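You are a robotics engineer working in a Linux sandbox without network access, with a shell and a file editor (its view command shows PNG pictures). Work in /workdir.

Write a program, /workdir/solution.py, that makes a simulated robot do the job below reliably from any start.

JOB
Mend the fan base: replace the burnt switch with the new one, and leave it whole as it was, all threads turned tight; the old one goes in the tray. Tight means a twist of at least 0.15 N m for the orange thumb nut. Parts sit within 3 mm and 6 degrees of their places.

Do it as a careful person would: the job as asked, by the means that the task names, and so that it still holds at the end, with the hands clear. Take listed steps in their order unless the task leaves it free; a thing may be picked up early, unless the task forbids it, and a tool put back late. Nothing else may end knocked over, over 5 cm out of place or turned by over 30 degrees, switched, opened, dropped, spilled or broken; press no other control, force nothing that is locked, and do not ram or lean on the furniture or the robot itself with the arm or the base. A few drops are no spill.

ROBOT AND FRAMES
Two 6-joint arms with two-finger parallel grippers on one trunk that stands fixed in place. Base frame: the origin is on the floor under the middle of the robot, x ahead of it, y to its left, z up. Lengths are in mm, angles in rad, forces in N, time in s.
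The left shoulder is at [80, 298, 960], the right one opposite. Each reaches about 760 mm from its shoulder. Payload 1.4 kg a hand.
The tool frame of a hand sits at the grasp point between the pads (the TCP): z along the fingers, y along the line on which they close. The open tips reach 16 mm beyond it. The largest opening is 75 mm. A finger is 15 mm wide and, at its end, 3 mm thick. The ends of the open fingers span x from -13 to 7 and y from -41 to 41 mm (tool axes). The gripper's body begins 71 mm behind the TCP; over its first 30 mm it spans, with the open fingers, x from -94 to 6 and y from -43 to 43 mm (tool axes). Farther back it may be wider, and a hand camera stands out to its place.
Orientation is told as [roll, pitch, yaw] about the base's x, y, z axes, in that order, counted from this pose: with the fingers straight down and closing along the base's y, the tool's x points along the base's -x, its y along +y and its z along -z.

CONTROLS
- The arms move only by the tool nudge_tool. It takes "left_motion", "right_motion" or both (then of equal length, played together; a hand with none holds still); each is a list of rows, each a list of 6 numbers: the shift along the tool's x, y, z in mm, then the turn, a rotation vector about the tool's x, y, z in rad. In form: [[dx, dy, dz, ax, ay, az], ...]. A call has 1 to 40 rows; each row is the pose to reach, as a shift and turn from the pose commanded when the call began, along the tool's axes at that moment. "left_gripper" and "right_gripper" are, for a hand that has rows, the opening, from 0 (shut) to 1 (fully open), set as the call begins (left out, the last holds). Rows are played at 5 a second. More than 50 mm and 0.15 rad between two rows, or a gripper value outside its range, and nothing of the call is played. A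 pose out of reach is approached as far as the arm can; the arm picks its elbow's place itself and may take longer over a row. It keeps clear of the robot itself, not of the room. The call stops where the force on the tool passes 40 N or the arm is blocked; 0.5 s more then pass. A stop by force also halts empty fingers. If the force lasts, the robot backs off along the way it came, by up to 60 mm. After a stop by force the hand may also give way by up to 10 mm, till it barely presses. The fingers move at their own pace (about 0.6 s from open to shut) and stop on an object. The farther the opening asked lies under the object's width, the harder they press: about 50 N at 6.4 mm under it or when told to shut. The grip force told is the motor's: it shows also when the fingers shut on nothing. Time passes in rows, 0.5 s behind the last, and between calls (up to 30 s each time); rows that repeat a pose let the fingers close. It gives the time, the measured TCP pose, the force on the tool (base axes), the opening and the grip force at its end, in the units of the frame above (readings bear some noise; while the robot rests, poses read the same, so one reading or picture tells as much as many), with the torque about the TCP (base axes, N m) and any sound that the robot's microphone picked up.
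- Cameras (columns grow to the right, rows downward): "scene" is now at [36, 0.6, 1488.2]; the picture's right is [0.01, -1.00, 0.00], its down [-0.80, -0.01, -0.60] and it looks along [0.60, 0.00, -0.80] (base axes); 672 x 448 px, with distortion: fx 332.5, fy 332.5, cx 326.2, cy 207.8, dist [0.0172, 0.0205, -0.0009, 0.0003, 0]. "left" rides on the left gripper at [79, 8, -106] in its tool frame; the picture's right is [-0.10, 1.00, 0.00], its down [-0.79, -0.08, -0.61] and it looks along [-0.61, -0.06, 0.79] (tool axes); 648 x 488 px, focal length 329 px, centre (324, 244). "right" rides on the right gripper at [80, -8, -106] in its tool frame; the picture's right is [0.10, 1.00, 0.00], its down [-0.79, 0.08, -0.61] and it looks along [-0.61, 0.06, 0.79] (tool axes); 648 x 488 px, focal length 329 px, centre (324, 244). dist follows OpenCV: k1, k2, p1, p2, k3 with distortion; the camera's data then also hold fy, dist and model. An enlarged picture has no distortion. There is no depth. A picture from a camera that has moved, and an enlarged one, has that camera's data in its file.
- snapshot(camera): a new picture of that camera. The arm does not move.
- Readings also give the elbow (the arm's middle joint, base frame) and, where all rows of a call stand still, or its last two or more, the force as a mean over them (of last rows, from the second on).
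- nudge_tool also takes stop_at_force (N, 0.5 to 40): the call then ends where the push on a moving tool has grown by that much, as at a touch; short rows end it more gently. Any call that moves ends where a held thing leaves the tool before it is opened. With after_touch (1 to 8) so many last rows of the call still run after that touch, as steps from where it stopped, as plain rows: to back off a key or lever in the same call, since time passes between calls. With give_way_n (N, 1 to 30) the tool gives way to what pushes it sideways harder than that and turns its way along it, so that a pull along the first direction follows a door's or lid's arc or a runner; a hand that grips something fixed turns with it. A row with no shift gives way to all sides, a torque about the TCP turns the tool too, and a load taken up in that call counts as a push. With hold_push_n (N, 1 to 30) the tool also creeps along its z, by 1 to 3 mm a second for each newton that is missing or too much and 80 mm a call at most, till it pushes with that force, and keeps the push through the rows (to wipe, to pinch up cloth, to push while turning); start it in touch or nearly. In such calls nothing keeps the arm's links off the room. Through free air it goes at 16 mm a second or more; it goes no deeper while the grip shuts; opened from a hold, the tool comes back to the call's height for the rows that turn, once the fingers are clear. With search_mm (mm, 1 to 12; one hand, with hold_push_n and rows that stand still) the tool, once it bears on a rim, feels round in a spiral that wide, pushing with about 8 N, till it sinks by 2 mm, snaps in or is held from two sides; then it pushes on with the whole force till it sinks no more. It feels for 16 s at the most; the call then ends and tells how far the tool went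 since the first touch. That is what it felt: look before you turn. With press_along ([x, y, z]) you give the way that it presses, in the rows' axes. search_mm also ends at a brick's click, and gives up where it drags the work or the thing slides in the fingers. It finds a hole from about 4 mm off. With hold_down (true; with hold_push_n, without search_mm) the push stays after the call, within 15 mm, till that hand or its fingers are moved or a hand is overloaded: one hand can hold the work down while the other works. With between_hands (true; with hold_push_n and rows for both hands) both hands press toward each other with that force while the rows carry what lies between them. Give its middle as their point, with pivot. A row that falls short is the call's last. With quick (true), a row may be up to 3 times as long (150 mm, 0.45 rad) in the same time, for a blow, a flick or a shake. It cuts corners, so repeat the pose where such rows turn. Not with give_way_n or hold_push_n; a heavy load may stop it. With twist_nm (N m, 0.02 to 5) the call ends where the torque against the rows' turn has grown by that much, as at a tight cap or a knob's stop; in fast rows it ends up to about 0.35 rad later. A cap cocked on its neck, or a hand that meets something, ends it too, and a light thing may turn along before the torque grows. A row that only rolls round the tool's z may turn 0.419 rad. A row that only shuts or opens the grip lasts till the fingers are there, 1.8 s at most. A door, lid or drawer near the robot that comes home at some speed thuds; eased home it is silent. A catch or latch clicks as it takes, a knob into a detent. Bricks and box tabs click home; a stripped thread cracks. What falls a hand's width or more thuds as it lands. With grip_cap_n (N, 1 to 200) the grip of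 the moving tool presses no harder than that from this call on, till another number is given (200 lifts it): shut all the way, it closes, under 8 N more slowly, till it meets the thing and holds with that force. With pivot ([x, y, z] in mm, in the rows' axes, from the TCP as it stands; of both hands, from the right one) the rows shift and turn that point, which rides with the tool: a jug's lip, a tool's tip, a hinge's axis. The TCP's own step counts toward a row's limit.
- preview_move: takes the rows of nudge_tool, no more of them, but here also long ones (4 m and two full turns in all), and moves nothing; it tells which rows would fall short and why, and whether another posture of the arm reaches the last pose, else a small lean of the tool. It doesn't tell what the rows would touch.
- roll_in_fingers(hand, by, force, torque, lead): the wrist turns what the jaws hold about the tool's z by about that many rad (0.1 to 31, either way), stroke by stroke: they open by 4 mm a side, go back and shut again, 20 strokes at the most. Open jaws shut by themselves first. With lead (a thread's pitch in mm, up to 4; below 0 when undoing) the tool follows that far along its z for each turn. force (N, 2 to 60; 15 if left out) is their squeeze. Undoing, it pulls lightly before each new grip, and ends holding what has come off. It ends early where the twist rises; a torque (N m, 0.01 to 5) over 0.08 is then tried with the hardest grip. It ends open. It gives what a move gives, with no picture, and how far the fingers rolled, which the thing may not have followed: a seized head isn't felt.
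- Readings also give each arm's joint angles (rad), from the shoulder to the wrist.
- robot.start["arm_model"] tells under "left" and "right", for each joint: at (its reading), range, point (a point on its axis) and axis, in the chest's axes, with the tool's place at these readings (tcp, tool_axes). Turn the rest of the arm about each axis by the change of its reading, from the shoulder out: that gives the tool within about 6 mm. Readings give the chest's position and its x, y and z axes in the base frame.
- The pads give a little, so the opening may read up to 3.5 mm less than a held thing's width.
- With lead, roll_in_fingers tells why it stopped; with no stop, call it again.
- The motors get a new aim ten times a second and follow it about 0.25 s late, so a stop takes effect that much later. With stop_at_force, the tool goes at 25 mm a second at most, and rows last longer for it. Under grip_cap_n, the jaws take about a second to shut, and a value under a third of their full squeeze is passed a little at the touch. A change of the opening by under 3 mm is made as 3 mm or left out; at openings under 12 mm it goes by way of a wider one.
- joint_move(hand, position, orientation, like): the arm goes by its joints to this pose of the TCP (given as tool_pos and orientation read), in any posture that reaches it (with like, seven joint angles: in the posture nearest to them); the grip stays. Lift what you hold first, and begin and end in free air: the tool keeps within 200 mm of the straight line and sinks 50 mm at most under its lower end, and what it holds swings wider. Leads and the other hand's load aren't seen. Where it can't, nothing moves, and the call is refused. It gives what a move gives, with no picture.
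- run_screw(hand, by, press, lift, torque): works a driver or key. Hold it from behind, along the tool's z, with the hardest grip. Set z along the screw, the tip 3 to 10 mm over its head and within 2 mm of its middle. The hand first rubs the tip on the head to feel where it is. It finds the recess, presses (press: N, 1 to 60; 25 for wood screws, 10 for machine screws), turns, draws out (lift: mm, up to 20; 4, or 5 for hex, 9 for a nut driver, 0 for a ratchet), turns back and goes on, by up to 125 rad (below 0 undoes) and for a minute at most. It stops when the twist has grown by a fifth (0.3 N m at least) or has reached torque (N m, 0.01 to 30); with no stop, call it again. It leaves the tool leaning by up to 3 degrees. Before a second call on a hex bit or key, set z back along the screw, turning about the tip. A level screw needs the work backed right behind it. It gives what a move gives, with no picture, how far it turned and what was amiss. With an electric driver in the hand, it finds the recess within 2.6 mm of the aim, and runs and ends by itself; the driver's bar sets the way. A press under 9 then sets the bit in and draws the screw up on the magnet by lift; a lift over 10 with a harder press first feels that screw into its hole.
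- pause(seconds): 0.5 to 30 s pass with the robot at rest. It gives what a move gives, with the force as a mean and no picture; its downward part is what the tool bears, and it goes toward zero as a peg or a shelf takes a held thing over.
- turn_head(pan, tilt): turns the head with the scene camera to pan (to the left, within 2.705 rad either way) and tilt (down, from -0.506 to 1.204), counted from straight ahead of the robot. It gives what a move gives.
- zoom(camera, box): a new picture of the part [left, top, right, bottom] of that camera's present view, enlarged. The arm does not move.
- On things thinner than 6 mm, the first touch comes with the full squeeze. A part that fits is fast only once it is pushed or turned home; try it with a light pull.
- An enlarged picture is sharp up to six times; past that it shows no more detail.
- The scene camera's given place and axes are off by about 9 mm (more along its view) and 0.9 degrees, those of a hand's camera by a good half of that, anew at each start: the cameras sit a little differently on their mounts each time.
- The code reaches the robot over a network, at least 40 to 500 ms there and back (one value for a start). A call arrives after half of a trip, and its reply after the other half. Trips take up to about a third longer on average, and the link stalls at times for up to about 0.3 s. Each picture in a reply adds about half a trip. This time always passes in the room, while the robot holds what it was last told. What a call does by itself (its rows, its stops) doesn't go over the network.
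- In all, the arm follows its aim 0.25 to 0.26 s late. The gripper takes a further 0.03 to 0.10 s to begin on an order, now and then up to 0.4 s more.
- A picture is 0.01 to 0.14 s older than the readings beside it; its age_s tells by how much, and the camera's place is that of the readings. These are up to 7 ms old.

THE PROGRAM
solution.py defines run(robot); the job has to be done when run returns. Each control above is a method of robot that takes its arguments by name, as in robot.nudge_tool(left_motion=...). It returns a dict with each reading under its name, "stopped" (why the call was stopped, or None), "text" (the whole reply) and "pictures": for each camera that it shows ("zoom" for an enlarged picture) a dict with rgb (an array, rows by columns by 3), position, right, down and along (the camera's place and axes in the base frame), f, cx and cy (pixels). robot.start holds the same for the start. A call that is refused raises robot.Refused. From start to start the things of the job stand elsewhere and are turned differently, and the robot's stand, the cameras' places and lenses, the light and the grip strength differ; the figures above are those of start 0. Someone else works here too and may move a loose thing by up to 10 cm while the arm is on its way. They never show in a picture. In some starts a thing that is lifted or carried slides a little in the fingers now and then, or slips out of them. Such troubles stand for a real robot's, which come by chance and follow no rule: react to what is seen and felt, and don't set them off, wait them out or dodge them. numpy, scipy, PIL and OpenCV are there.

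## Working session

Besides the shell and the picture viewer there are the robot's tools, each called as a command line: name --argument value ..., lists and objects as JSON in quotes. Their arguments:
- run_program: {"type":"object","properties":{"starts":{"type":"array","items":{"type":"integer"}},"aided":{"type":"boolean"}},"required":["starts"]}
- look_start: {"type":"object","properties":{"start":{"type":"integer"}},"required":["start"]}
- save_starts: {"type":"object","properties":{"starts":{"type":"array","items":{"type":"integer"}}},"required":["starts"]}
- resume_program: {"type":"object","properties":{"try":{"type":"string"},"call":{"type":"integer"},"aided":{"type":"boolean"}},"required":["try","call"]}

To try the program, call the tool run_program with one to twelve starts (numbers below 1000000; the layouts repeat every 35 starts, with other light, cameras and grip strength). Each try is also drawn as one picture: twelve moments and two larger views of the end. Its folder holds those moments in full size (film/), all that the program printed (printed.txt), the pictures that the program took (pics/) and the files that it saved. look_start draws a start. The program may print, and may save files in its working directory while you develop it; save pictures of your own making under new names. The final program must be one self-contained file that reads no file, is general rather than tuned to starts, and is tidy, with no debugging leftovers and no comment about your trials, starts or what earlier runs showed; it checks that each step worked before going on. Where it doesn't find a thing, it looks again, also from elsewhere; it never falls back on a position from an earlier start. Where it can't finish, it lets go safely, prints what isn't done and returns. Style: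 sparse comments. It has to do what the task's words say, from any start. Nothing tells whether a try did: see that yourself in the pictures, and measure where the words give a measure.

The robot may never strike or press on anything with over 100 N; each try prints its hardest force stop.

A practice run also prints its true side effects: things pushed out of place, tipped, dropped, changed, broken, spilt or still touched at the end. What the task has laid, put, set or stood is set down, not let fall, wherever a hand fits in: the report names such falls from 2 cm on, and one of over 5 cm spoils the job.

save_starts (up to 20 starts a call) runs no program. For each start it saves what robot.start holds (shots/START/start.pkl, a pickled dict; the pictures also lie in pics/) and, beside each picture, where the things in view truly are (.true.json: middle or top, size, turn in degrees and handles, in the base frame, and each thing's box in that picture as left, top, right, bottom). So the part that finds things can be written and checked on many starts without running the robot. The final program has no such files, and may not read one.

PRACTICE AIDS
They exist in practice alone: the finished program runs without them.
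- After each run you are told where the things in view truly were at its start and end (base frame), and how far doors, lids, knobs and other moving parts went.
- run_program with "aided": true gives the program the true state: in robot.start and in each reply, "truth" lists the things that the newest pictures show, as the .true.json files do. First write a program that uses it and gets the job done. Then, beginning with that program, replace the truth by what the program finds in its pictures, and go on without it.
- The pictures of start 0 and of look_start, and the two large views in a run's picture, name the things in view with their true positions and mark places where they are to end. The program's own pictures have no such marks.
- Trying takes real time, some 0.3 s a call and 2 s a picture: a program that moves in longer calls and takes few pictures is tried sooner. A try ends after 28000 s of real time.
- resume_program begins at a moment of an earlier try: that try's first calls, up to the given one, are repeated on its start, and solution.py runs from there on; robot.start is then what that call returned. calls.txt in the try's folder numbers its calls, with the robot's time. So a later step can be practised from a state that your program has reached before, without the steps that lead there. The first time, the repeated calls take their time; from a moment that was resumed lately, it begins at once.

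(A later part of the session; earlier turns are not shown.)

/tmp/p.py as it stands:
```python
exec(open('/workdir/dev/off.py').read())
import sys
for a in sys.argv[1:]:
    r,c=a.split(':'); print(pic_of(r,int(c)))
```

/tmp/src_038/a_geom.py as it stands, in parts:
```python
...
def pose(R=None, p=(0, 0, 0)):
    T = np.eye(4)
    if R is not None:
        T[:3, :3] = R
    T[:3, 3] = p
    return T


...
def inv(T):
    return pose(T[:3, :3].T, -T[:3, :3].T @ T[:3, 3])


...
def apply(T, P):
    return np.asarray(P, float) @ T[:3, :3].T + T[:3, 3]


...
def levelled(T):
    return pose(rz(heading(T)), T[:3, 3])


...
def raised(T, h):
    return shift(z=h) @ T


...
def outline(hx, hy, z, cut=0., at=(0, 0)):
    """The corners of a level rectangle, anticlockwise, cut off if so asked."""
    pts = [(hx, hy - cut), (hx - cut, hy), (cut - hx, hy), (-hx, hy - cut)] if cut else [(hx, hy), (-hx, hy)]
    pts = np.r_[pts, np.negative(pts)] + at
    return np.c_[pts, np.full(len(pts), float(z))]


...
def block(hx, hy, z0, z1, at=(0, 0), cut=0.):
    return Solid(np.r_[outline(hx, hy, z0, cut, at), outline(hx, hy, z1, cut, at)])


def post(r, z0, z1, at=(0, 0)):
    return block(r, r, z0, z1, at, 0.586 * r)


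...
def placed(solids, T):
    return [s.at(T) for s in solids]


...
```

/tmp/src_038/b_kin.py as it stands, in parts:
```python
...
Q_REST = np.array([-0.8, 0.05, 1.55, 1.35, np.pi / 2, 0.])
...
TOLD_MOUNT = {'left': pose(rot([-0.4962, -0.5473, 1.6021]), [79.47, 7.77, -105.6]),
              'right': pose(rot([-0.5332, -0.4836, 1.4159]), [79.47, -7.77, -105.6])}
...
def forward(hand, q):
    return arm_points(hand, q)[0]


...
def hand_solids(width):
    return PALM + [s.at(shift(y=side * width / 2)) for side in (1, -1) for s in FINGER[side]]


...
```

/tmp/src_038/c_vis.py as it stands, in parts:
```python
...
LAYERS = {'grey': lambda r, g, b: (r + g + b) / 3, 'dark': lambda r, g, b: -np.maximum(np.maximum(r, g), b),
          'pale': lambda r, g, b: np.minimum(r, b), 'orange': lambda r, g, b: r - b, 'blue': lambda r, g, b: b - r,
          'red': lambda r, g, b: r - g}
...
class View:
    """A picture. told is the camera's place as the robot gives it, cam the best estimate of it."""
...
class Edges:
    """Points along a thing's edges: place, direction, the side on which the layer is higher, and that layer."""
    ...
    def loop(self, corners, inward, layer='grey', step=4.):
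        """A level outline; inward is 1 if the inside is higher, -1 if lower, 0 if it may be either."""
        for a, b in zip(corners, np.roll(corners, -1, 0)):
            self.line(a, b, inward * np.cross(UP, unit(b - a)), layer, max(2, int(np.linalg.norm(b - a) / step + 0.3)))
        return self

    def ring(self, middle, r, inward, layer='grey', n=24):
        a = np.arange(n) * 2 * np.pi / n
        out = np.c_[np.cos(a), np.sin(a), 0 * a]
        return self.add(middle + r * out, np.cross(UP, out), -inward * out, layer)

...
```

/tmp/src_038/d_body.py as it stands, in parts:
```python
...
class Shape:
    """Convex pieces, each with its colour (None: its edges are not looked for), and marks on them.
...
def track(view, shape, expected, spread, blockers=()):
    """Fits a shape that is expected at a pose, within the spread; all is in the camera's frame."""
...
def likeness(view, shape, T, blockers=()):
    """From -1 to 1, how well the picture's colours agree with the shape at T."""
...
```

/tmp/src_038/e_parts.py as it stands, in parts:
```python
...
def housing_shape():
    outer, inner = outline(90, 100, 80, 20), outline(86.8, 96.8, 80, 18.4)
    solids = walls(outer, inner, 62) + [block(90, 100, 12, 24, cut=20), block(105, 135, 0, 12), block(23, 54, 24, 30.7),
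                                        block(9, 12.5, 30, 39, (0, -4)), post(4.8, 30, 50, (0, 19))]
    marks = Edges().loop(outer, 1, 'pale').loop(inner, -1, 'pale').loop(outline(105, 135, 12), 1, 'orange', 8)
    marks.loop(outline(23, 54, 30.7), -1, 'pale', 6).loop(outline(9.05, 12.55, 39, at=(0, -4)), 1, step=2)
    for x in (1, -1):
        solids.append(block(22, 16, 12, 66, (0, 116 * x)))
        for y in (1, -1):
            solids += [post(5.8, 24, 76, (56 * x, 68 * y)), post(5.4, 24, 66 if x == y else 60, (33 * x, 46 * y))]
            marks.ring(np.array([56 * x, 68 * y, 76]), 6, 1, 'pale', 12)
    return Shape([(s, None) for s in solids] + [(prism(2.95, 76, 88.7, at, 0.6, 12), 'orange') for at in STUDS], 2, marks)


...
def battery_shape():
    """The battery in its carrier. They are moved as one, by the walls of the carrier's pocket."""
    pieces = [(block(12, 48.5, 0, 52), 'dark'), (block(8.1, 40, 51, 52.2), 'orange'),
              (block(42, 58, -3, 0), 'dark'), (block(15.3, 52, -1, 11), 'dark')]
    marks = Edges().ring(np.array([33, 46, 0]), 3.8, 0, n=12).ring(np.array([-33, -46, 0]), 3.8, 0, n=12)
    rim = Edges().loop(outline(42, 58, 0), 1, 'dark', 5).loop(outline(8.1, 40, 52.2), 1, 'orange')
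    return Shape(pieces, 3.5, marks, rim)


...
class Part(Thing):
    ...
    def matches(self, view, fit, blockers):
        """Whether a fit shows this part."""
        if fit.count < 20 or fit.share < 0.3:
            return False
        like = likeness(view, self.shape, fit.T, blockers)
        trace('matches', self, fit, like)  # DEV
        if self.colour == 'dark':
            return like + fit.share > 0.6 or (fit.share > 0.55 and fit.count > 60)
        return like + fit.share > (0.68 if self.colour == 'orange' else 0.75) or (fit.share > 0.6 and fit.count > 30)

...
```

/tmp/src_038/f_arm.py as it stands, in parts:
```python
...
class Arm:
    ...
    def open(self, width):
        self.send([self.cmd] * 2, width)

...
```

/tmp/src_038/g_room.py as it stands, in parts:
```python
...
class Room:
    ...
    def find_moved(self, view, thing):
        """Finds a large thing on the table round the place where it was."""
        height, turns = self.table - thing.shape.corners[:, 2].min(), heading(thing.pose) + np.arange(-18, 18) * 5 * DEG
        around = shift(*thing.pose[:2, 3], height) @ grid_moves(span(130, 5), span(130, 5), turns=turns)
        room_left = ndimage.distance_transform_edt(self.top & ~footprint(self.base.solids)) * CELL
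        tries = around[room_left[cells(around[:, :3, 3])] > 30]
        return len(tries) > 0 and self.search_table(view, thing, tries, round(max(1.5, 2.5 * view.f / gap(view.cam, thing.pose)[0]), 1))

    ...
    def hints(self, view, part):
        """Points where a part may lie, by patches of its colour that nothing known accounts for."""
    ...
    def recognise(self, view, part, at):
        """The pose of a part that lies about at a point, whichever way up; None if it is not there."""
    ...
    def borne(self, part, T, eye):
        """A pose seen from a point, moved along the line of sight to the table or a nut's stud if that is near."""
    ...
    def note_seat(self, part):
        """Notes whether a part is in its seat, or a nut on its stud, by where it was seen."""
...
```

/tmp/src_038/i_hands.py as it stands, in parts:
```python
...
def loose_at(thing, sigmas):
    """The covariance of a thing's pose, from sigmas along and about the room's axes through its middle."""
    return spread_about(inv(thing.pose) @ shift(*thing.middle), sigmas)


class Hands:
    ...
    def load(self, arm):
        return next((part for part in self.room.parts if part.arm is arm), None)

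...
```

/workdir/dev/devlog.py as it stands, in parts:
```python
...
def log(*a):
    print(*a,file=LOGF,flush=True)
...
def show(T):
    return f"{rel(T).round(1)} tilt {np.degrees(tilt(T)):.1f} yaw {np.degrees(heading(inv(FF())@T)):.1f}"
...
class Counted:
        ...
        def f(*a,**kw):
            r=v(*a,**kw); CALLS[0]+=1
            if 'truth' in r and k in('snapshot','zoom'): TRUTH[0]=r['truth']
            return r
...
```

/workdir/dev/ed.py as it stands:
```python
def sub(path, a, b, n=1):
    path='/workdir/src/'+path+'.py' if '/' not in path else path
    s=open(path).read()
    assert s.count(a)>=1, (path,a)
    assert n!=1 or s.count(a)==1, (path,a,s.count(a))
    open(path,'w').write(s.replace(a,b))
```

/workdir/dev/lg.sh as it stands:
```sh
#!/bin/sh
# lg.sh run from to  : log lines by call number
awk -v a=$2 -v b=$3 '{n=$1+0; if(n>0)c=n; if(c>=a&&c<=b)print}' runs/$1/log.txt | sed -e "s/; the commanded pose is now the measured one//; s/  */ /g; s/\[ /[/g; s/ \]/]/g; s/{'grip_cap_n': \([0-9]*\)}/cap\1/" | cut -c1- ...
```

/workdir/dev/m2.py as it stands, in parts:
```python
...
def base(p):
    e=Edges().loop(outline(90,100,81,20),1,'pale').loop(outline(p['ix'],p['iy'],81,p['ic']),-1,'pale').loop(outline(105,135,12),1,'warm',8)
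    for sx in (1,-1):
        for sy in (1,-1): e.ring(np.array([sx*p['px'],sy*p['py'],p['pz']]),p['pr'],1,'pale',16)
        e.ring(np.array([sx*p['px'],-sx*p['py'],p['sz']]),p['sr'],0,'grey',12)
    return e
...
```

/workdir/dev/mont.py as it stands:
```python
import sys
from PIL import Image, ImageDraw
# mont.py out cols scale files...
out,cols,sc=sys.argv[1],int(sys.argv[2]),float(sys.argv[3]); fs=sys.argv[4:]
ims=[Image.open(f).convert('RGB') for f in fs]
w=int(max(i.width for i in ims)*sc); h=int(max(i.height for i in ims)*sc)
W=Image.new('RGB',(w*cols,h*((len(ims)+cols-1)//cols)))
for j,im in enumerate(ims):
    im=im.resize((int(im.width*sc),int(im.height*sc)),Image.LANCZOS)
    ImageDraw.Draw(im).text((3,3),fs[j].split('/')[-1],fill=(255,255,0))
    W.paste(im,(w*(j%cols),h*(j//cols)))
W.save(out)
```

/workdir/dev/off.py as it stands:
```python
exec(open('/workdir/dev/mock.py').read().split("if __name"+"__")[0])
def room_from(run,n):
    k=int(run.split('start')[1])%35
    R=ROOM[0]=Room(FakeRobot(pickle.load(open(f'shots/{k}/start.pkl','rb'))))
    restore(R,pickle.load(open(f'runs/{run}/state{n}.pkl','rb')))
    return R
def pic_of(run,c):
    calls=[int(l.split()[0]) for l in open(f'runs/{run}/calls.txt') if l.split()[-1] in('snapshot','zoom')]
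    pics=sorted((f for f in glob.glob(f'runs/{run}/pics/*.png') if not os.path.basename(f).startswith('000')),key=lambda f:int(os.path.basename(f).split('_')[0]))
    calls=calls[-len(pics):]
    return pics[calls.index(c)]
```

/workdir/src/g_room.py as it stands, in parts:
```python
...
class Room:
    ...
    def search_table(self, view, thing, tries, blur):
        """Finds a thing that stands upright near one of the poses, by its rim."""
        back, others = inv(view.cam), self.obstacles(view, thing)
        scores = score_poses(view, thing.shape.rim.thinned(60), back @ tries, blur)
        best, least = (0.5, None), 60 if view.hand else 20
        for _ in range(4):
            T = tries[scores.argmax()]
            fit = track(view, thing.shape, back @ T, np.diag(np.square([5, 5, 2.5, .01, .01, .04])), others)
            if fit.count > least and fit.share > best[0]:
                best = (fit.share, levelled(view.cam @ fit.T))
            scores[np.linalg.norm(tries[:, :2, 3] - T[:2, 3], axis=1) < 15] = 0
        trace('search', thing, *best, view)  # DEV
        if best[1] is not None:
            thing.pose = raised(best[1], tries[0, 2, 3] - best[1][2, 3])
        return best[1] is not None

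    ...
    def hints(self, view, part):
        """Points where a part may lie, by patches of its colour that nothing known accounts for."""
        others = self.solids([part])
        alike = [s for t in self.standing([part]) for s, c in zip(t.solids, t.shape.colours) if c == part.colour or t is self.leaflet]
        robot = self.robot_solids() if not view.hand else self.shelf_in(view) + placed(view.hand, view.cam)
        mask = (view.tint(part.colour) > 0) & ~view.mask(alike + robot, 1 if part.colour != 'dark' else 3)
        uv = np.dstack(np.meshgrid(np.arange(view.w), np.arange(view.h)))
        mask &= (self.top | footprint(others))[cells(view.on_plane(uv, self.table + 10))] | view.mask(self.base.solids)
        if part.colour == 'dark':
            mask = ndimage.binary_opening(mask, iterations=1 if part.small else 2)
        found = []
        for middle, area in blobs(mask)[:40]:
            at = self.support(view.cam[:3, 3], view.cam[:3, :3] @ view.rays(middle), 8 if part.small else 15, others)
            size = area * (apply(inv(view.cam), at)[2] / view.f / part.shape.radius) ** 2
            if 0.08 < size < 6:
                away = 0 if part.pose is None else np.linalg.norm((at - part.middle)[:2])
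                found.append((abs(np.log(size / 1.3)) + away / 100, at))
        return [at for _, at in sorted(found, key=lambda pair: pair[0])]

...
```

View /tmp/m.png

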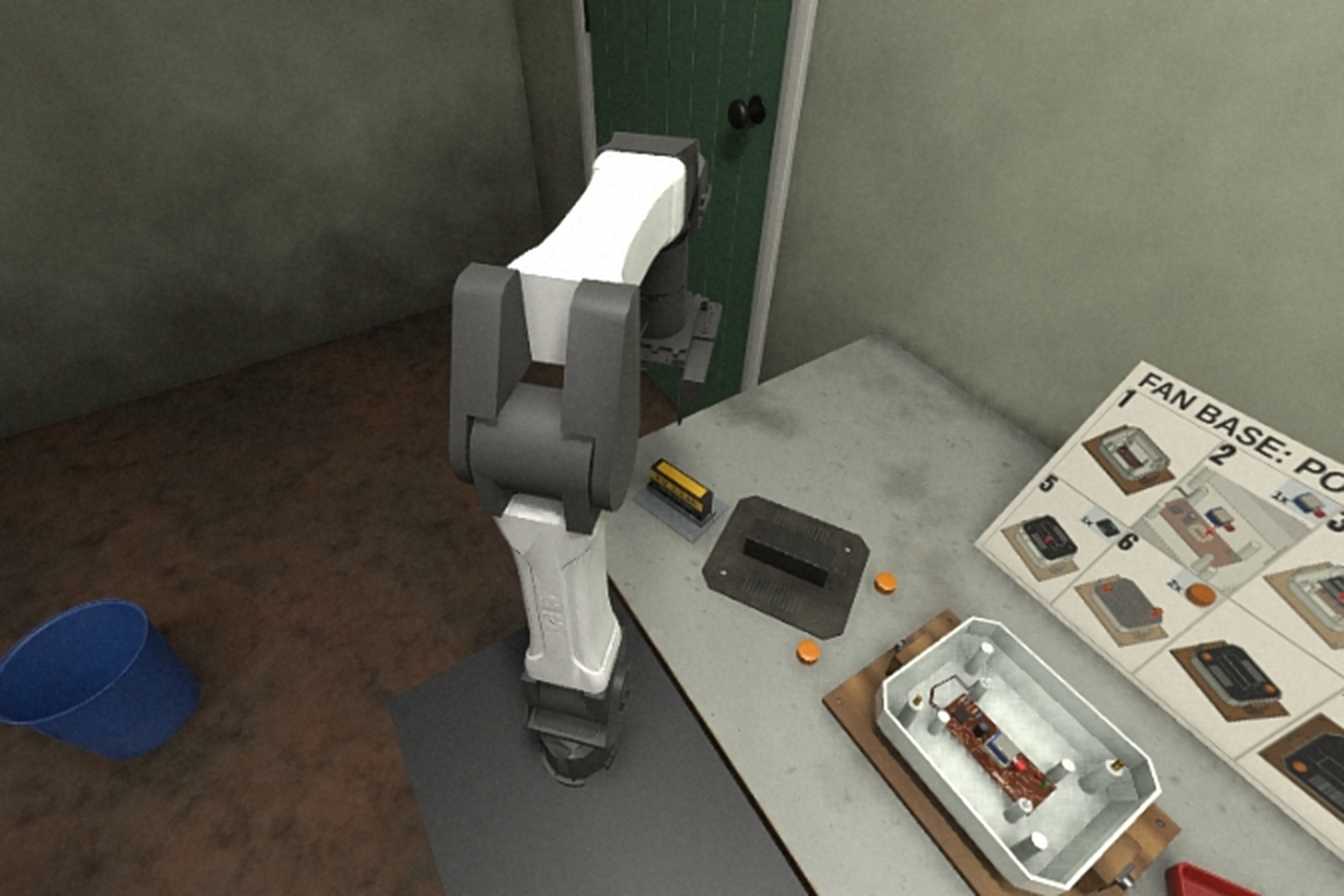

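```bash
cd /workdir; cat dev/ed.py; cat > dev/t16.py <<'EOF'
exec(open('/workdir/dev/off.py').read())
import re
old=battery_shape()
def new_shape():
    pieces = [(block(12, 48.5, 0, 52), 'dark'), (block(8.1, 40, 51, 52.2), 'orange'), (block(12.2, 47.5, 30.2, 47.3), 'orange'),
              (block(42, 58, -3, 0), 'grey'), (block(15.3, 52, -1, 11), 'grey')]
    marks = Edges().ring(np.array([33, 46, 0]), 3.8, 0, n=12).ring(np.array([-33, -46, 0]), 3.8, 0, n=12)
    return Shape(pieces, 3.5, marks)
new=new_shape()
for run in sorted(glob.glob('runs/038_*')+glob.glob('runs/033_*')):
    run=run[5:]
    if not os.path.exists(f'runs/{run}/state8.pkl'): continue
    txt=open(f'runs/{run}/log.txt').read().split('===== 7')[1].split('===== 8')[0]
    calls=[int(c) for c in re.findall(r'(\d+) +sight battery',txt)]
    ms=[int(c) for c in re.findall(r'(\d+) +measure battery',txt)]
    out=run
    for c,n in((calls[0],7),(calls[-1],8),(ms[0],-1),(ms[-1],-2)):
        R=room_from(run,7 if n in(7,-1) else 8); f=pic_of(run,c); v=View(load(f)); b=R.battery
        A=min(R.arms,key=lambda A:abs(A.hand!=re.findall(r'PLAN battery.* (left|right) ',txt)[0 if n==7 else -1]))
        v.white=max(v.white,.8*A.frame.white)
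        A.reading=v.told@inv(TOLD_MOUNT[A.hand]); v.cam=A.pose@A.mount; v.hand=placed(hand_solids(52.6 if n>0 else 30.6),inv(A.mount))
        back=inv(v.cam); others=placed(R.base.solids,back)
        if n>0: exp=[back@b.pose]; sp=loose_at(b,[6,6,5,.03,.03,.05])
        else:
            lean=int(re.findall(r'PLAN battery.* lean (-?\d+)',txt)[-1])
            exp=[inv(A.mount)@inv(G) for G in b.grips[:b.ring] if abs(np.degrees(np.arcsin(-G[2,0]))-lean)<3 and G[2,2]<0]; sp=np.diag(np.square([3,3,3,.06,.03,.03]))
        out+=' |'
        for sh in(old,new):
            fit=max((track(v,sh,T,sp,others) for T in exp),key=lambda f:f.count)
            out+=f' {fit.share:.2f} {fit.count:3d} {likeness(v,sh,fit.T,others):.2f} '
    print(out,flush=True)
EOF
python dev/t16.py
```

```text
def sub(path, a, b, n=1):
    path='/workdir/src/'+path+'.py' if '/' not in path else path
    s=open(path).read()
    assert s.count(a)>=1, (path,a)
    assert n!=1 or s.count(a)==1, (path,a,s.count(a))
    open(path,'w').write(s.replace(a,b))
033_start36 | 0.65 218 0.11  0.55 198 0.57  | 0.61 167 0.33  0.55 167 0.58  | 0.68 165 0.26  0.58 143 0.67  | 0.63 153 0.33  0.54 142 0.52 
033_start38 | 0.58 204 0.06  0.50 184 0.69  | 0.67 218 0.18  0.58 197 0.68  | 0.52 155 0.24  0.59 179 0.62  | 0.53 158 0.24  0.60 182 0.61 
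033_start39 | 0.65 204 0.28  0.50 174 0.71  | 0.58 166 0.32  0.57 182 0.67  | 0.51 139 0.31  0.42 127 0.61  | 0.54 146 0.36  0.51 152 0.57 
033_start40 | 0.57 177 0.15  0.61 207 0.40  | 0.70 177 0.40  0.58 153 0.68  | 0.63 152 0.31  0.55 154 0.51  | 0.69 169 0.42  0.58 145 0.68 
033_start43 | 0.54 120 0.36  0.59 148 0.68  | 0.60 155 0.20  0.52 151 0.58  | 0.37  66 0.47  0.56 126 0.58  | 0.55 111 0.24  0.59 134 0.58 
033_start44 | 0.70 141 0.65  0.74 150 0.81  | 0.52 102 0.49  0.59 136 0.79  | 0.46 140 0.46  0.51 164 0.53  | 0.34 106 0.41  0.46 149 0.54 
033_start45 | 0.50 148 0.23  0.34 112 0.62  | 0.49 161 0.39  0.47 170 0.69  | 0.46 127 0.26  0.44 135 0.54  | 0.43 120 0.33  0.46 149 0.53 
033_start46 | 0.61 177 0.41  0.49 159 0.67  | 0.56 154 0.49  0.52 156 0.72  | 0.45 119 0.43  0.47 123 0.59  | 0.49 117 0.49  0.55 145 0.64 
033_start47 | 0.74 225 0.33  0.61 206 0.64  | 0.59 169 0.33  0.57 181 0.66  | 0.58 154 0.22  0.52 151 0.53  | 0.57 145 0.37  0.49 142 0.56 
033_start48 | 0.60 168 0.37  0.52 176 0.62  | 0.62 157 0.27  0.46 131 0.56  | 0.43 116 0.24  0.39 116 0.59  | 0.53 130 0.28  0.44 122 0.62 
033_start49 | 0.59 190 0.35  0.46 167 0.74  | 0.52 155 0.33  0.52 173 0.70  | 0.51 141 0.38  0.46 141 0.67  | 0.55 151 0.34  0.46 140 0.59 
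038_start40 | 0.60 189 0.19  0.56 192 0.48  | 0.67 185 0.38  0.59 183 0.64  | 0.64 156 0.28  0.62 147 0.50  | 0.68 164 0.44  0.57 137 0.67 
038_start42 | 0.65 202 0.12  0.51 175 0.61  | 0.63 164 0.36  0.56 168 0.68  | 0.63 175 0.32  0.49 125 0.68  | 0.57 144 0.35  0.50 130 0.58 
038_start51 | 0.61 121 0.31  0.69 168 0.69  | 0.73 168 0.51  0.56 148 0.76  | 0.58 167 0.28  0.52 169 0.60  | 0.56 163 0.34  0.49 161 0.59 
038_start52 | 0.47 132 0.15  0.41 113 0.64  | 0.48  97 0.39  0.60 150 0.75  | 0.47 123 0.16  0.48 135 0.53  | 0.46 133 0.40  0.45 143 0.55 
038_start53 | 0.59 148 0.37  0.49 140 0.70  | 0.53 133 0.45  0.51 144 0.76  | 0.57 153 0.29  0.52 155 0.60  | 0.60 169 0.38  0.51 159 0.58 
038_start54 | 0.59 171 0.20  0.39 126 0.45  | 0.46 122 0.35  0.49 143 0.42  | 0.39  99 0.35  0.44 123 0.59  | 0.46 117 0.45  0.40 114 0.67 
038_start55 | 0.70 191 0.30  0.55 170 0.71  | 0.67 164 0.52  0.59 149 0.77  | 0.63 181 0.25  0.60 178 0.60  | 0.58 167 0.36  0.59 172 0.57 
038_start56 | 0.57 166 0.04  0.54 174 0.24  | 0.63 170 0.08  0.52 151 0.29  | 0.43 110 0.08  0.51 137 0.22  | 0.71 170 0.28  0.58 153 0.53 
038_start60 | 0.75 184 0.64  0.61 172 0.82  | 0.59 144 0.47  0.55 157 0.76  | 0.62 188 0.41  0.62 195 0.53  | 0.41 125 0.44  0.59 183 0.52 
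038_start63 | 0.65 188 0.30  0.54 170 0.61  | 0.56 146 0.26  0.54 157 0.62  | 0.42 102 0.25  0.43 117 0.59  | 0.54 134 0.34  0.42 116 0.55 
```

```bash
cd /workdir; python - <<'EOF'
s=open('dev/t16.py').read()
s=s.replace("'grey'), (block(15.3, 52, -1, 11), 'grey')]","'dim'), (block(15.3, 52, -1, 11), 'dim')]").replace("new=new_shape()","LAYERS['dim']=LAYERS['dark']; new=new_shape()").replace("for sh in(old,new)","for sh in(new,)")
open('dev/t16.py','w').write(s)
EOF
python dev/t16.py
```

```text
033_start36 | 0.52 190 0.57  | 0.51 159 0.51  | 0.60 149 0.67  | 0.55 137 0.52 
033_start38 | 0.43 159 0.69  | 0.59 199 0.68  | 0.49 150 0.62  | 0.51 156 0.61 
033_start39 | 0.49 170 0.70  | 0.53 167 0.51  | 0.42 123 0.64  | 0.46 138 0.56 
033_start40 | 0.50 172 0.40  | 0.62 162 0.69  | 0.53 131 0.54  | 0.54 134 0.68 
033_start43 | 0.44 124 0.68  | 0.49 141 0.59  | 0.37  87 0.58  | 0.52 119 0.58 
033_start44 | 0.74 151 0.81  | 0.42  99 0.79  | 0.50 159 0.53  | 0.32 103 0.54 
033_start45 | 0.36 105 0.31  | 0.40 147 0.69  | 0.35 116 0.56  | 0.40 123 0.52 
033_start46 | 0.45 147 0.65  | 0.44 134 0.72  | 0.41 109 0.64  | 0.50 133 0.64 
033_start47 | 0.63 212 0.64  | 0.54 170 0.56  | 0.49 139 0.53  | 0.44 129 0.57 
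033_start48 | 0.51 161 0.62  | 0.47 136 0.56  | 0.32 110 0.46  | 0.40 110 0.62 
033_start49 | 0.41 146 0.74  | 0.38 125 0.70  | 0.39 121 0.67  | 0.40 123 0.59 
038_start40 | 0.51 176 0.48  | 0.56 174 0.64  | 0.53 127 0.48  | 0.55 132 0.66 
038_start42 | 0.51 174 0.61  | 0.54 162 0.68  | 0.48 138 0.66  | 0.39 102 0.57 
038_start51 | 0.68 166 0.69  | 0.51 135 0.77  | 0.53 173 0.59  | 0.51 168 0.60 
038_start52 | 0.41 114 0.63  | 0.53 132 0.74  | 0.42 119 0.53  | 0.39 127 0.55 
038_start53 | 0.54 152 0.70  | 0.52 139 0.59  | 0.46 137 0.59  | 0.48 147 0.58 
038_start54 | 0.46 149 0.41  | 0.48 139 0.41  | 0.33  95 0.61  | 0.38 110 0.67 
038_start55 | 0.57 177 0.71  | 0.55 140 0.77  | 0.53 157 0.60  | 0.53 155 0.58 
038_start56 | 0.48 151 0.22  | 0.49 144 0.29  | 0.37 100 0.23  | 0.57 150 0.53 
038_start60 | 0.61 171 0.82  | 0.59 167 0.77  | 0.59 183 0.53  | 0.39 122 0.55 
038_start63 | 0.58 180 0.61  | 0.51 148 0.55  | 0.39 130 0.54  | 0.40 112 0.52 
```

```bash
cd /workdir; python - <<'EOF'
exec(open('/workdir/dev/ed.py').read())
sub('e_parts',"""    pieces = [(block(12, 48.5, 0, 52), 'dark'), (block(8.1, 40, 51, 52.2), 'orange'),
              (block(42, 58, -3, 0), 'dark'), (block(15.3, 52, -1, 11), 'dark')]""","""    pieces = [(block(12, 48.5, 0, 52), 'dark'), (block(8.1, 40, 51, 52.2), 'orange'), (block(12.1, 47.5, 30.2, 47.3), 'orange'),
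              (block(42, 58, -3, 0), 'grey'), (block(15.3, 52, -1, 11), 'grey')]""")
sub('e_parts',"rim = Edges().loop(outline(42, 58, 0), 1, 'dark', 5).loop(outline(8.1, 40, 52.2), 1, 'orange')","rim = Edges().loop(outline(42, 58, 0), 0, 'grey', 8).loop(outline(8.1, 40, 52.2), 1, 'orange')")
sub('e_parts',"if fit.count < 20 or fit.share < 0.3:","if fit.count < 20 or fit.share < (0.3 if self.small else 0.25):")
sub('e_parts',"block(90, 100, 12, 24, cut=20)","block(90, 100, 12, 22.5, cut=20)")
EOF
grep -n "24" src/e_parts.py | head -20; grep -h "recognise cover\|search cover\|search battery" runs/03[238]*/log.txt | cut -c1-100 | awk '{print $2,$3,$4,$5}' | sort | uniq -c | sort -k2,3 | head -60
```

```text
14:    solids = walls(outer, inner, 62) + [block(90, 100, 12, 22.5, cut=20), block(105, 135, 0, 12), block(23, 54, 24, 30.7),
21:            solids += [post(5.8, 24, 76, (56 * x, 68 * y)), post(5.4, 24, 66 if x == y else 60, (33 * x, 46 * y))]
65:    marks = Edges().line(a, b, UP, n=24).line(b, c, Y_AXIS, n=16).line(c, d, -UP, n=24).line(d, a, -Y_AXIS, n=16)
162:        shape, side = Shape([(prism(12.55, 0.5, 13.8, n=24), 'orange')], 2, rough=0.3), rz(97.5 * DEG) @ X_AXIS
      1 search battery 0.52 [-84.3
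      1 search battery 0.53 [-84.9
      1 search battery 0.58 [-146.
      1 search battery 0.67 [-85.4
      3 search battery 0.5 
      1 search cover 0.71 [
      1 search cover 0.84 [
```

```bash
cd /workdir; python - <<'EOF'
exec(open('/workdir/dev/ed.py').read())
sub('e_parts',"block(23, 54, 24, 30.7)","block(23, 54, 22, 30.7)")
sub('e_parts',"post(5.8, 24, 76, (56 * x, 68 * y)), post(5.4, 24, 66","post(5.8, 22, 76, (56 * x, 68 * y)), post(5.4, 22, 66")
sub('g_room',"if c == part.colour or t is self.leaflet]","if c in (part.colour, 'grey') or t is self.leaflet]")
EOF
cat > dev/t17.py <<'EOF'
exec(open('/workdir/dev/off.py').read())
def trace(kind,*a):
    if kind=='recognise': print('  rec',round(a[4],2),round(a[5],2),'' if a[3] is None else show(a[3]))
    if kind=='search': print('  search',round(a[1],2),'' if a[2] is None else show(a[2]))
run='038_start62'; R=room_from(run,4); b=R.battery; b.lost=True; b.seated=False; b.pose=raised(b.home,40)
for A in R.arms: A.cmd=A.reading=forward(A.hand,Q_REST); A.resting=True
v=View(load(pic_of(run,220))); v.cam=v.told@R.head; R.frame=v
print('moved',R.find_moved(v,b)); hs=R.hints(v,b); print([apply(inv(R.base.pose),h).round() for h in hs])
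for c,h in zip((221,222,223),hs):
    z=View(load(pic_of(run,c)),v); z.cam=z.told@R.head; T=R.recognise(z,b,h)
    if T is not None: T=R.borne(b,T,z.cam[:3,3]); print(show(T)); b.pose=T; R.note_seat(b); print(b.seated)
run='038_start52'
for c in(394,401,407,410,414,420):
    R=room_from(run,7); b=R.battery; v=View(load(pic_of(run,c))); A=R.arms[0]
    for B in R.arms: B.cmd=B.reading=forward(B.hand,Q_REST)
    if 'scene' in pic_of(run,c): v.cam=v.told@R.head
    else:
        A.reading=v.told@inv(TOLD_MOUNT[A.hand]); v.cam=A.pose@A.mount; v.hand=placed(hand_solids(52.6),inv(A.mount))
    print(c,pic_of(run,c)); R.find_moved(v,b)
EOF
python dev/t17.py
```

```text
moved False
[array([-4., 35., 65.]), array([ -37., -116.,   60.]), array([-62., 506.,  15.]), array([316., 647.,  15.]), array([ 314., -659.,  115.]), array([267., 782.,  15.])]
  rec 0.58 0.85 [ 5.8  2.1 55.4] tilt 0.2 yaw -0.1
[ 5.8  2.1 55.4] tilt 0.2 yaw -0.1
False
  rec 0.57 0.8 [ 4.4  1.6 58.1] tilt 0.9 yaw -179.7
[ 4.4  1.6 58.1] tilt 0.9 yaw 0.3
False
  rec 0.61 0.18 
394 runs/038_start52/pics/440_left.png
  search 0.53 [-84.6 458.8  -0.4] tilt 0.0 yaw -164.3
401 runs/038_start52/pics/447_left.png
  search 0.53 [-85.3 458.8   0. ] tilt 0.0 yaw -164.6
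407 runs/038_start52/pics/453_left.png
  search 0.58 [-84.6 459.2   0.5] tilt 0.0 yaw -164.3
410 runs/038_start52/pics/456_scene.png
  search 0.72 [-85.9 450.6   6.2] tilt 0.0 yaw -163.5
414 runs/038_start52/pics/460_left.png
  search 0.57 [-84.1 457.3   1.6] tilt 0.0 yaw -164.4
420 runs/038_start52/pics/466_left.png
  search 0.51 [-85.1 463.8   0.3] tilt 0.0 yaw -164.4
```

```bash
cd /workdir; python - <<'EOF'
exec(open('/workdir/dev/ed.py').read())
sub('g_room',"""            if fit.count > least and fit.share > best[0]:
                best = (fit.share, levelled(view.cam @ fit.T))""","""            score = fit.share + 0.2 * likeness(view, thing.shape, fit.T, others)
            if fit.count > least and score > best[0]:
                best = (score, levelled(view.cam @ fit.T))""")
EOF
python dev/t17.py | grep search; sh dev/lg.sh 038_start64 455 490 170; ls runs/038_start64/ov | awk -F_ '$1>=470 && $1<500' | tr '\n' ' '
```

```text
  search 0.63 [-84.6 458.8  -0.4] tilt 0.0 yaw -164.3
  search 0.63 [-85.3 458.8   0. ] tilt 0.0 yaw -164.6
  search 0.68 [-84.6 459.2   0.5] tilt 0.0 yaw -164.3
  search 0.84 [-85.9 450.6   6.2] tilt 0.0 yaw -163.5
  search 0.7 [-84.1 457.3   1.6] tilt 0.0 yaw -164.4
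  search 0.64 [-85.1 463.8   0.3] tilt 0.0 yaw -164.4
 455 860 r n12 [1.8 -5.4 106.8] lag [2.8 -0.6 -1.3] [-0. -0.4 -0.2] F [-2.3 -1.2 -0.5] M [-0.01 -0.05 0.01] w 0.0 {'stopped': 'stopped in row 12 (right hand): the held th
 456 TROUBLE the right arm: stopped in row 12 (right hand): the held thing left the tool
 457 862 r n2 g0 [1.6 -5.9 106.5] lag [-0.2 -0.5 -0.3] [-0.1 0.1 -0.1] F [-0.4 -0.4 -0.2] M [0.01 -0.01 -0.01] w 0.0 cap40 
 458 863 r n2 g30 [2.4 -4.9 107.9] lag [0.6 0.5 1.] [0.2 -0.2 -0.] F [-2.4 -2. -0.4] M [0.02 -0.01 -0.03] w 30.1 
 459 864 r n1 [4.2 -3.3 113.3] lag [2.4 2.1 1.4] [0.5 -0.4 -0.] F [-3.3 -3.2 0.3] M [0. -0.01 -0.01] w 30.1 
 460 865 r n1 [3.4 -5.7 113.7] lag [1.6 -0.3 -1.1] [0.1 -0.1 -0.1] F [-3.5 -2.9 -1.3] M [0.06 -0.04 0.] w 30.1 
 461 866 r n1 [3.2 -6.3 115.3] lag [1.4 -0.9 -2.5] [-0. -0. -0.1] F [-1.4 -0.9 -1.7] M [0.03 0. 0.] w 30.1 
 462 868 r n4 [3.3 -6.8 133.6] lag [0.1 -0.5 -1.7] [0. -0. -0.1] F [-0.9 -1.3 -0.6] M [0.07 -0.02 0.02] w 30.1 
 463 sight fan base 0.92 335 change [-1.7 1.9 0.1] [0.09 0.01 0.23]
 464 recognise new switch 0.83 0.88 
 465 recognise new switch 0.58 0.18 
 466 883 r n40 [-181.5 -607.5 290.3] lag [2.2 -2.1 0.3] [0.1 -0.5 0.4] F [-1.6 0.8 -1.4] M [-0.02 -0.05 0.03] w 30.1 
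 467 884 r n1 [-181.6 -607.5 290.4] lag [2.1 -2.1 0.4] [0.1 -0.5 0.4] F [-1.2 1.4 -1.6] M [0.03 -0.07 0.03] w 30.1 
 470 recognise new switch 0.4 0.49 
 471 897 l n32 g75 [-98.4 -47.6 155.1] lag [-5.4 0.2 -2.4] [0.3 -0.6 0.3] F [-1.7 1.7 -0.4] M [-0.04 -0.05 0.] w 74.5 
 472 sight fan base 0.83 293 change [0.2 0.1 1.] [0.07 -0.16 0.37]
 473 recognise new switch 0.61 0.21 
 474 905 l n12 g75 [-44.3 58. 145.4] lag [-3.3 -0.9 -0.2] [0.5 -0.5 -0.] F [-2.6 1.4 -0.2] M [0. -0.02 -0.01] w 74.5 
 475 sight fan base 0.84 374 change [0.6 -0.5 1.5] [-0.08 0.01 0.01]
 476 recognise new switch 0.75 0.79 [-58.5 -41.4 26.3] tilt 90.4 yaw 31.4 TRUE [-52. -40. 30.] t90 err [1.1 -2.2 -3.7]
 476 TROUBLE no hand can take the new switch to its place
 477 915 l n2 g75 [-43.3 57.2 146.8] lag [-2.9 -1.1 -0.2] [0.5 -0.5 -0.] F [-1.5 0.8 -0.1] M [0.02 0. 0.] w 74.5 
 478 916 l n1 [-43.2 58.2 149.7] lag [-2.7 -0.1 -2.3] [0.6 -0.3 0.1] F [-1.3 0.2 -0.6] M [0. -0.03 0.05] w 74.5 
 479 917 l n1 [-43.6 57.6 151.7] lag [-3.1 -0.7 -3.3] [0.6 -0.2 -0.] F [-0.9 0.4 -1.] M [0. -0.02 0.05] w 74.5 
 480 918 l n1 [-42.8 58. 154.8] lag [-2.3 -0.3 -3.2] [0.6 -0.2 -0.] F [-1.2 0.2 -1.1] M [0.02 -0.02 0.04] w 74.5 
 481 919 l n4 [-45.5 57.5 171.] lag [-2.8 -0.5 -3.8] [0.2 0.2 -0.2] F [-0.4 1.4 -0.8] M [0.02 0. -0.01] w 74.5 
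 482 sight fan base 0.85 406 change [0.4 0.1 -0.6] [0.02 0.12 0.08]
 483 recognise new switch 0.76 0.76 [-58.6 -41. 26.5] tilt 90.6 yaw 30.7 TRUE [-52. -40. 30.] t90 err [1. -1.8 -3.5]
 483 TROUBLE no hand can take the new switch to its place
 484 928 l n2 g75 [-45.2 57.4 171.4] lag [-2.8 -0.7 -2.8] [0.2 0.2 -0.3] F [1. -0.1 -0.7] M [-0.01 -0.01 -0.01] w 74.5 
 485 sight fan base 0.85 406 change [0.4 0.1 0.1] [-0.01 -0.01 0.]
 486 recognise new switch 0.75 0.76 [-58.7 -40.7 27.1] tilt 90.8 yaw 30.6 TRUE [-52. -40. 30.] t90 err [0.9 -1.6 -3.]
 486 TROUBLE no hand can take the new switch to its place
 487 938 l n2 g75 [-44.2 57.1 171.9] lag [-2.3 -1.1 -2.4] [0.2 0.1 -0.3] F [0.8 -0.3 -0.4] M [0.02 0. -0.01] w 74.5 
 488 sight fan base 0.84 408 change [0. -0.1 0.1] [-0.02 0. -0.04]
 489 recognise new switch 0.76 0.78 [-58.6 -41. 26.7] tilt 90.6 yaw 30.8 TRUE [-52. -40. 30.] t90 err [1. -1.8 -3.4]
 489 TROUBLE no hand can take the new switch to its place
 490 948 l n2 g75 [-44.1 56.9 172.3] lag [-2.2 -1.2 -2.1] [0.1 -0. -0.3] F [0.8 -0. -0.3] M [0.02 -0.02 0.] w 74.5 
0472_sight.jpg 0475_sight.jpg 0476_rec.jpg 0482_sight.jpg 0483_rec.jpg 0485_sight.jpg 0486_rec.jpg 0488_sight.jpg 0489_rec.jpg 0491_sight.jpg 0492_rec.jpg 0494_sight.jpg 0495_rec.jpg 0497_sight.jpg 0498_rec.jpg 
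```

```bash
cd /workdir; python dev/mont.py /tmp/m.png 2 1 $(python /tmp/p.py 038_start64:463 038_start64:464 038_start64:475 038_start64:476)
```

```text
(no output)
```

View /tmp/m.png

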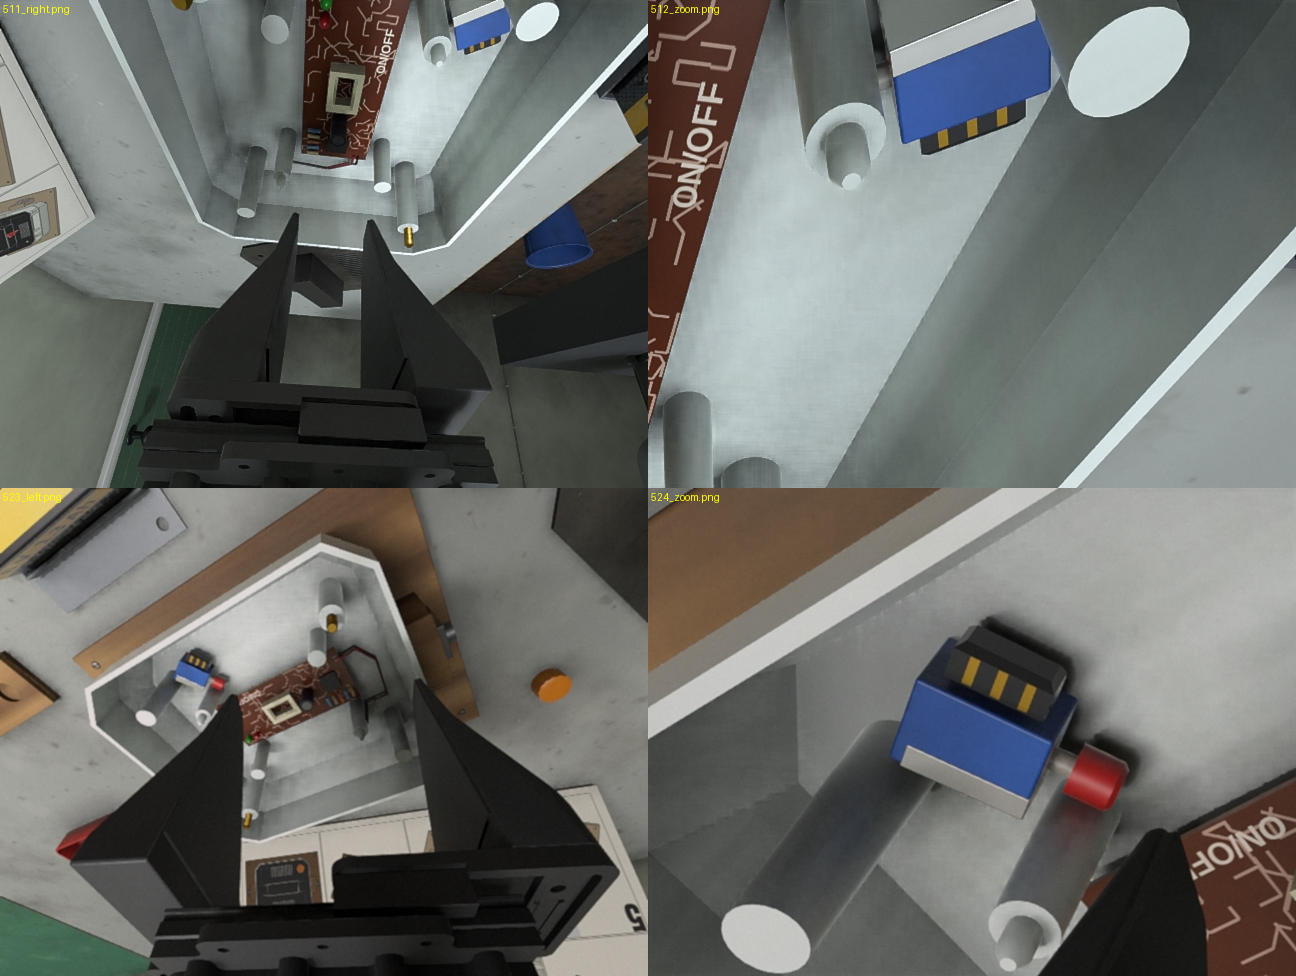

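```bash
cd /workdir; for f in runs/0[23]*/log.txt; do awk -v r=$(basename $(dirname $f)) '/=====/{s=$0} /left the tool/ && !/TROUBLE/{l=$0; gsub(/lag.*w /,"w ",l); sub(/\{.*/,"",l); gsub(/  */," ",l); print r, substr(s,7), "|", l}' $f; done; sed -n 1,123p src/b_kin.py | grep -n "def hand_skin" -A14; grep -n "def hand_solids" -B12 -A14 src/b_kin.py; grep -n "def tool_axes" -A5 src/*.py
```

```text
023_start0 6 fit the new switch |  470 805 r n23 [-166.7 -137.9 51.2] w the measured one'}
023_start2 10 screw on the far thumb nut | 1083 1895 l n1 [ 49. -63.4 122.8] w the measured one'}
023_start2 10 screw on the far thumb nut | 1118 1952 r n2 [ 56.4 -81.4 122. ] w the measured one'}
023_start2 10 screw on the far thumb nut | 1193 2079 l n1 [ 52.4 -71.1 126.4] w the measured one'}
023_start2 10 screw on the far thumb nut | <run_path>.Trouble: the left arm: stopped in row 1 (left hand): the held thing left the tool; the commanded pose is now the measured one
029_start37 5 put the burnt switch in the tray |  512 904 l n40 g30 [ 2.3 -3.5 101. ] w the measured one'}
029_start37 5 put the burnt switch in the tray | <run_path>.Trouble: the left arm: stopped in row 17 (left hand): the held thing left the tool; the commanded pose is now the measured one
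029_start59 9 screw on the near thumb nut |  982 1509 l n1 [-59.3 68.9 126.6] w the measured one'}
029_start59 9 screw on the near thumb nut | 1010 1541 l n1 [-52.1 69.9 130.1] w the measured one'}
029_start59 9 screw on the near thumb nut | 1043 1579 l n1 [-55.4 70.5 126.5] w the measured one'}
029_start59 9 screw on the near thumb nut | 1077 1617 l n1 [-58. 62.4 125.9] w the measured one'}
029_start59 9 screw on the near thumb nut | 1107 1656 l n1 [-56.1 62.7 129.6] w the measured one'}
029_start59 9 screw on the near thumb nut | 1140 1695 l n1 [-53.2 75.3 126.4] w the measured one'}
029_start59 9 screw on the near thumb nut | 1164 1724 l n1 [-61.9 70.8 124.1] w the measured one'}
029_start59 9 screw on the near thumb nut | 1194 1759 l n1 [-51. 72.3 131.8] w the measured one'}
029_start59 9 screw on the near thumb nut | <run_path>.Trouble: the left arm: stopped in row 1 (left hand): the held thing left the tool; the commanded pose is now the measured one
032_start59 9 screw on the near thumb nut |  615 1124 l n2 [-53.7 78.9 124.7] w the measured one'}
033_start36 1 take off the near thumb nut |  68 252 l n37 [-127.2 135.8 81.2] w the measured one'}
033_start38 10 screw on the far thumb nut |  704 1438 l n29 [-120.2 -75.5 120.7] w the measured one'}
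033_start38 10 screw on the far thumb nut |  999 1938 r n19 [ 51.5 -71.4 149.8] w the measured one'}
033_start49 10 screw on the far thumb nut |  848 1522 l n1 [ 42.4 -63.2 128.9] w the measured one'}
038_start42 1 take off the near thumb nut |  66 254 l n24 [-79. 159.8 78.9] w the measured one'}
038_start42 8 put the cover back |  552 1099 l n25 [ 40.2 244.7 117.4] w the measured one'}
038_start53 1 take off the near thumb nut |  64 239 l n36 [-77.1 170.1 52.4] w the measured one'}
038_start55 6 fit the new switch |  528 945 r n1 [ 0.4 -6.1 74.4] w the measured one'}
038_start60 6 fit the new switch |  489 808 l n22 [-167.2 -80.5 49.8] w the measured one'}
038_start62 4 take out the battery |  208 534 l n5 [ 0.5 -1.6 114.1] w the measured one'}
038_start64 6 fit the new switch |  455 860 r n12 [ 1.8 -5.4 106.8] w the measured one'}
112:def hand_skin(hand, width):
113-    finger = FINGER_SKIN + [0, width / 2, 0]
114-    return np.concatenate([finger, finger * [1, -1, 1], PALM_SKIN, apply(TOLD_MOUNT[hand], CAMERA_SKIN)])
115-
116-
117-def arm_solids(hand, T):
118-    elbow, hinge, wrist = arm_points(hand, solve_arm(hand, T))[1]
119-    return [rod(shoulder(hand), elbow, 55), rod(elbow, hinge, 50), rod(hinge, wrist, 45)] + placed(hand_solids(75), T)
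120-
121-
122-SHELF = block(165, 430, 500, 850)
123-TRUNK = [SHELF, post(50, 850, 1450)] + [post(84, 850, 990, shoulder(hand)[:2]) for hand in SIDE]
96-    return np.concatenate([np.c_[x, y, z] for x in (np.interp(z, heights, backs), 6.5 + 0 * z)
97-                           for y in (np.interp(z, heights, thicknesses), 0 * z)])
98-
99-
100-FINGER = {side: [finger_piece(a, b, side) for a, b in zip(FINGER_PROFILE, FINGER_PROFILE[1:])] for side in (1, -1)}
101-FINGER_SKIN = finger_skin()
102-PALM = [block(50, 45, -101, -62, (-44, 0)), post(32, -170, -101, (-44, 0))]
103-PALM_SKIN = np.concatenate([s.skin(24) for s in PALM + [block(50, 8, -128, -112, (30, 0))]])
104-CAMERA_SKIN = block(15, 11, -17, 1).skin(16)
105-SIGHT_LINE = np.linspace([12, 0, 2], [80, 0, -106], 14)
106-
107-
108:def hand_solids(width):
109-    return PALM + [s.at(shift(y=side * width / 2)) for side in (1, -1) for s in FINGER[side]]
110-
111-
112-def hand_skin(hand, width):
113-    finger = FINGER_SKIN + [0, width / 2, 0]
114-    return np.concatenate([finger, finger * [1, -1, 1], PALM_SKIN, apply(TOLD_MOUNT[hand], CAMERA_SKIN)])
115-
116-
117-def arm_solids(hand, T):
118-    elbow, hinge, wrist = arm_points(hand, solve_arm(hand, T))[1]
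119-    return [rod(shoulder(hand), elbow, 55), rod(elbow, hinge, 50), rod(hinge, wrist, 45)] + placed(hand_solids(75), T)
120-
121-
122-SHELF = block(165, 430, 500, 850)
src/b_kin.py:21:def tool_axes(yaw, lean=0.):
src/b_kin.py-22-    """Fingers down and turned by yaw, with their tips leaning ahead by lean."""
src/b_kin.py-23-    return rz(yaw) @ ry(-lean) @ FINGERS_DOWN
src/b_kin.py-24-
src/b_kin.py-25-
src/b_kin.py-26-def arm_points(hand, q):
```

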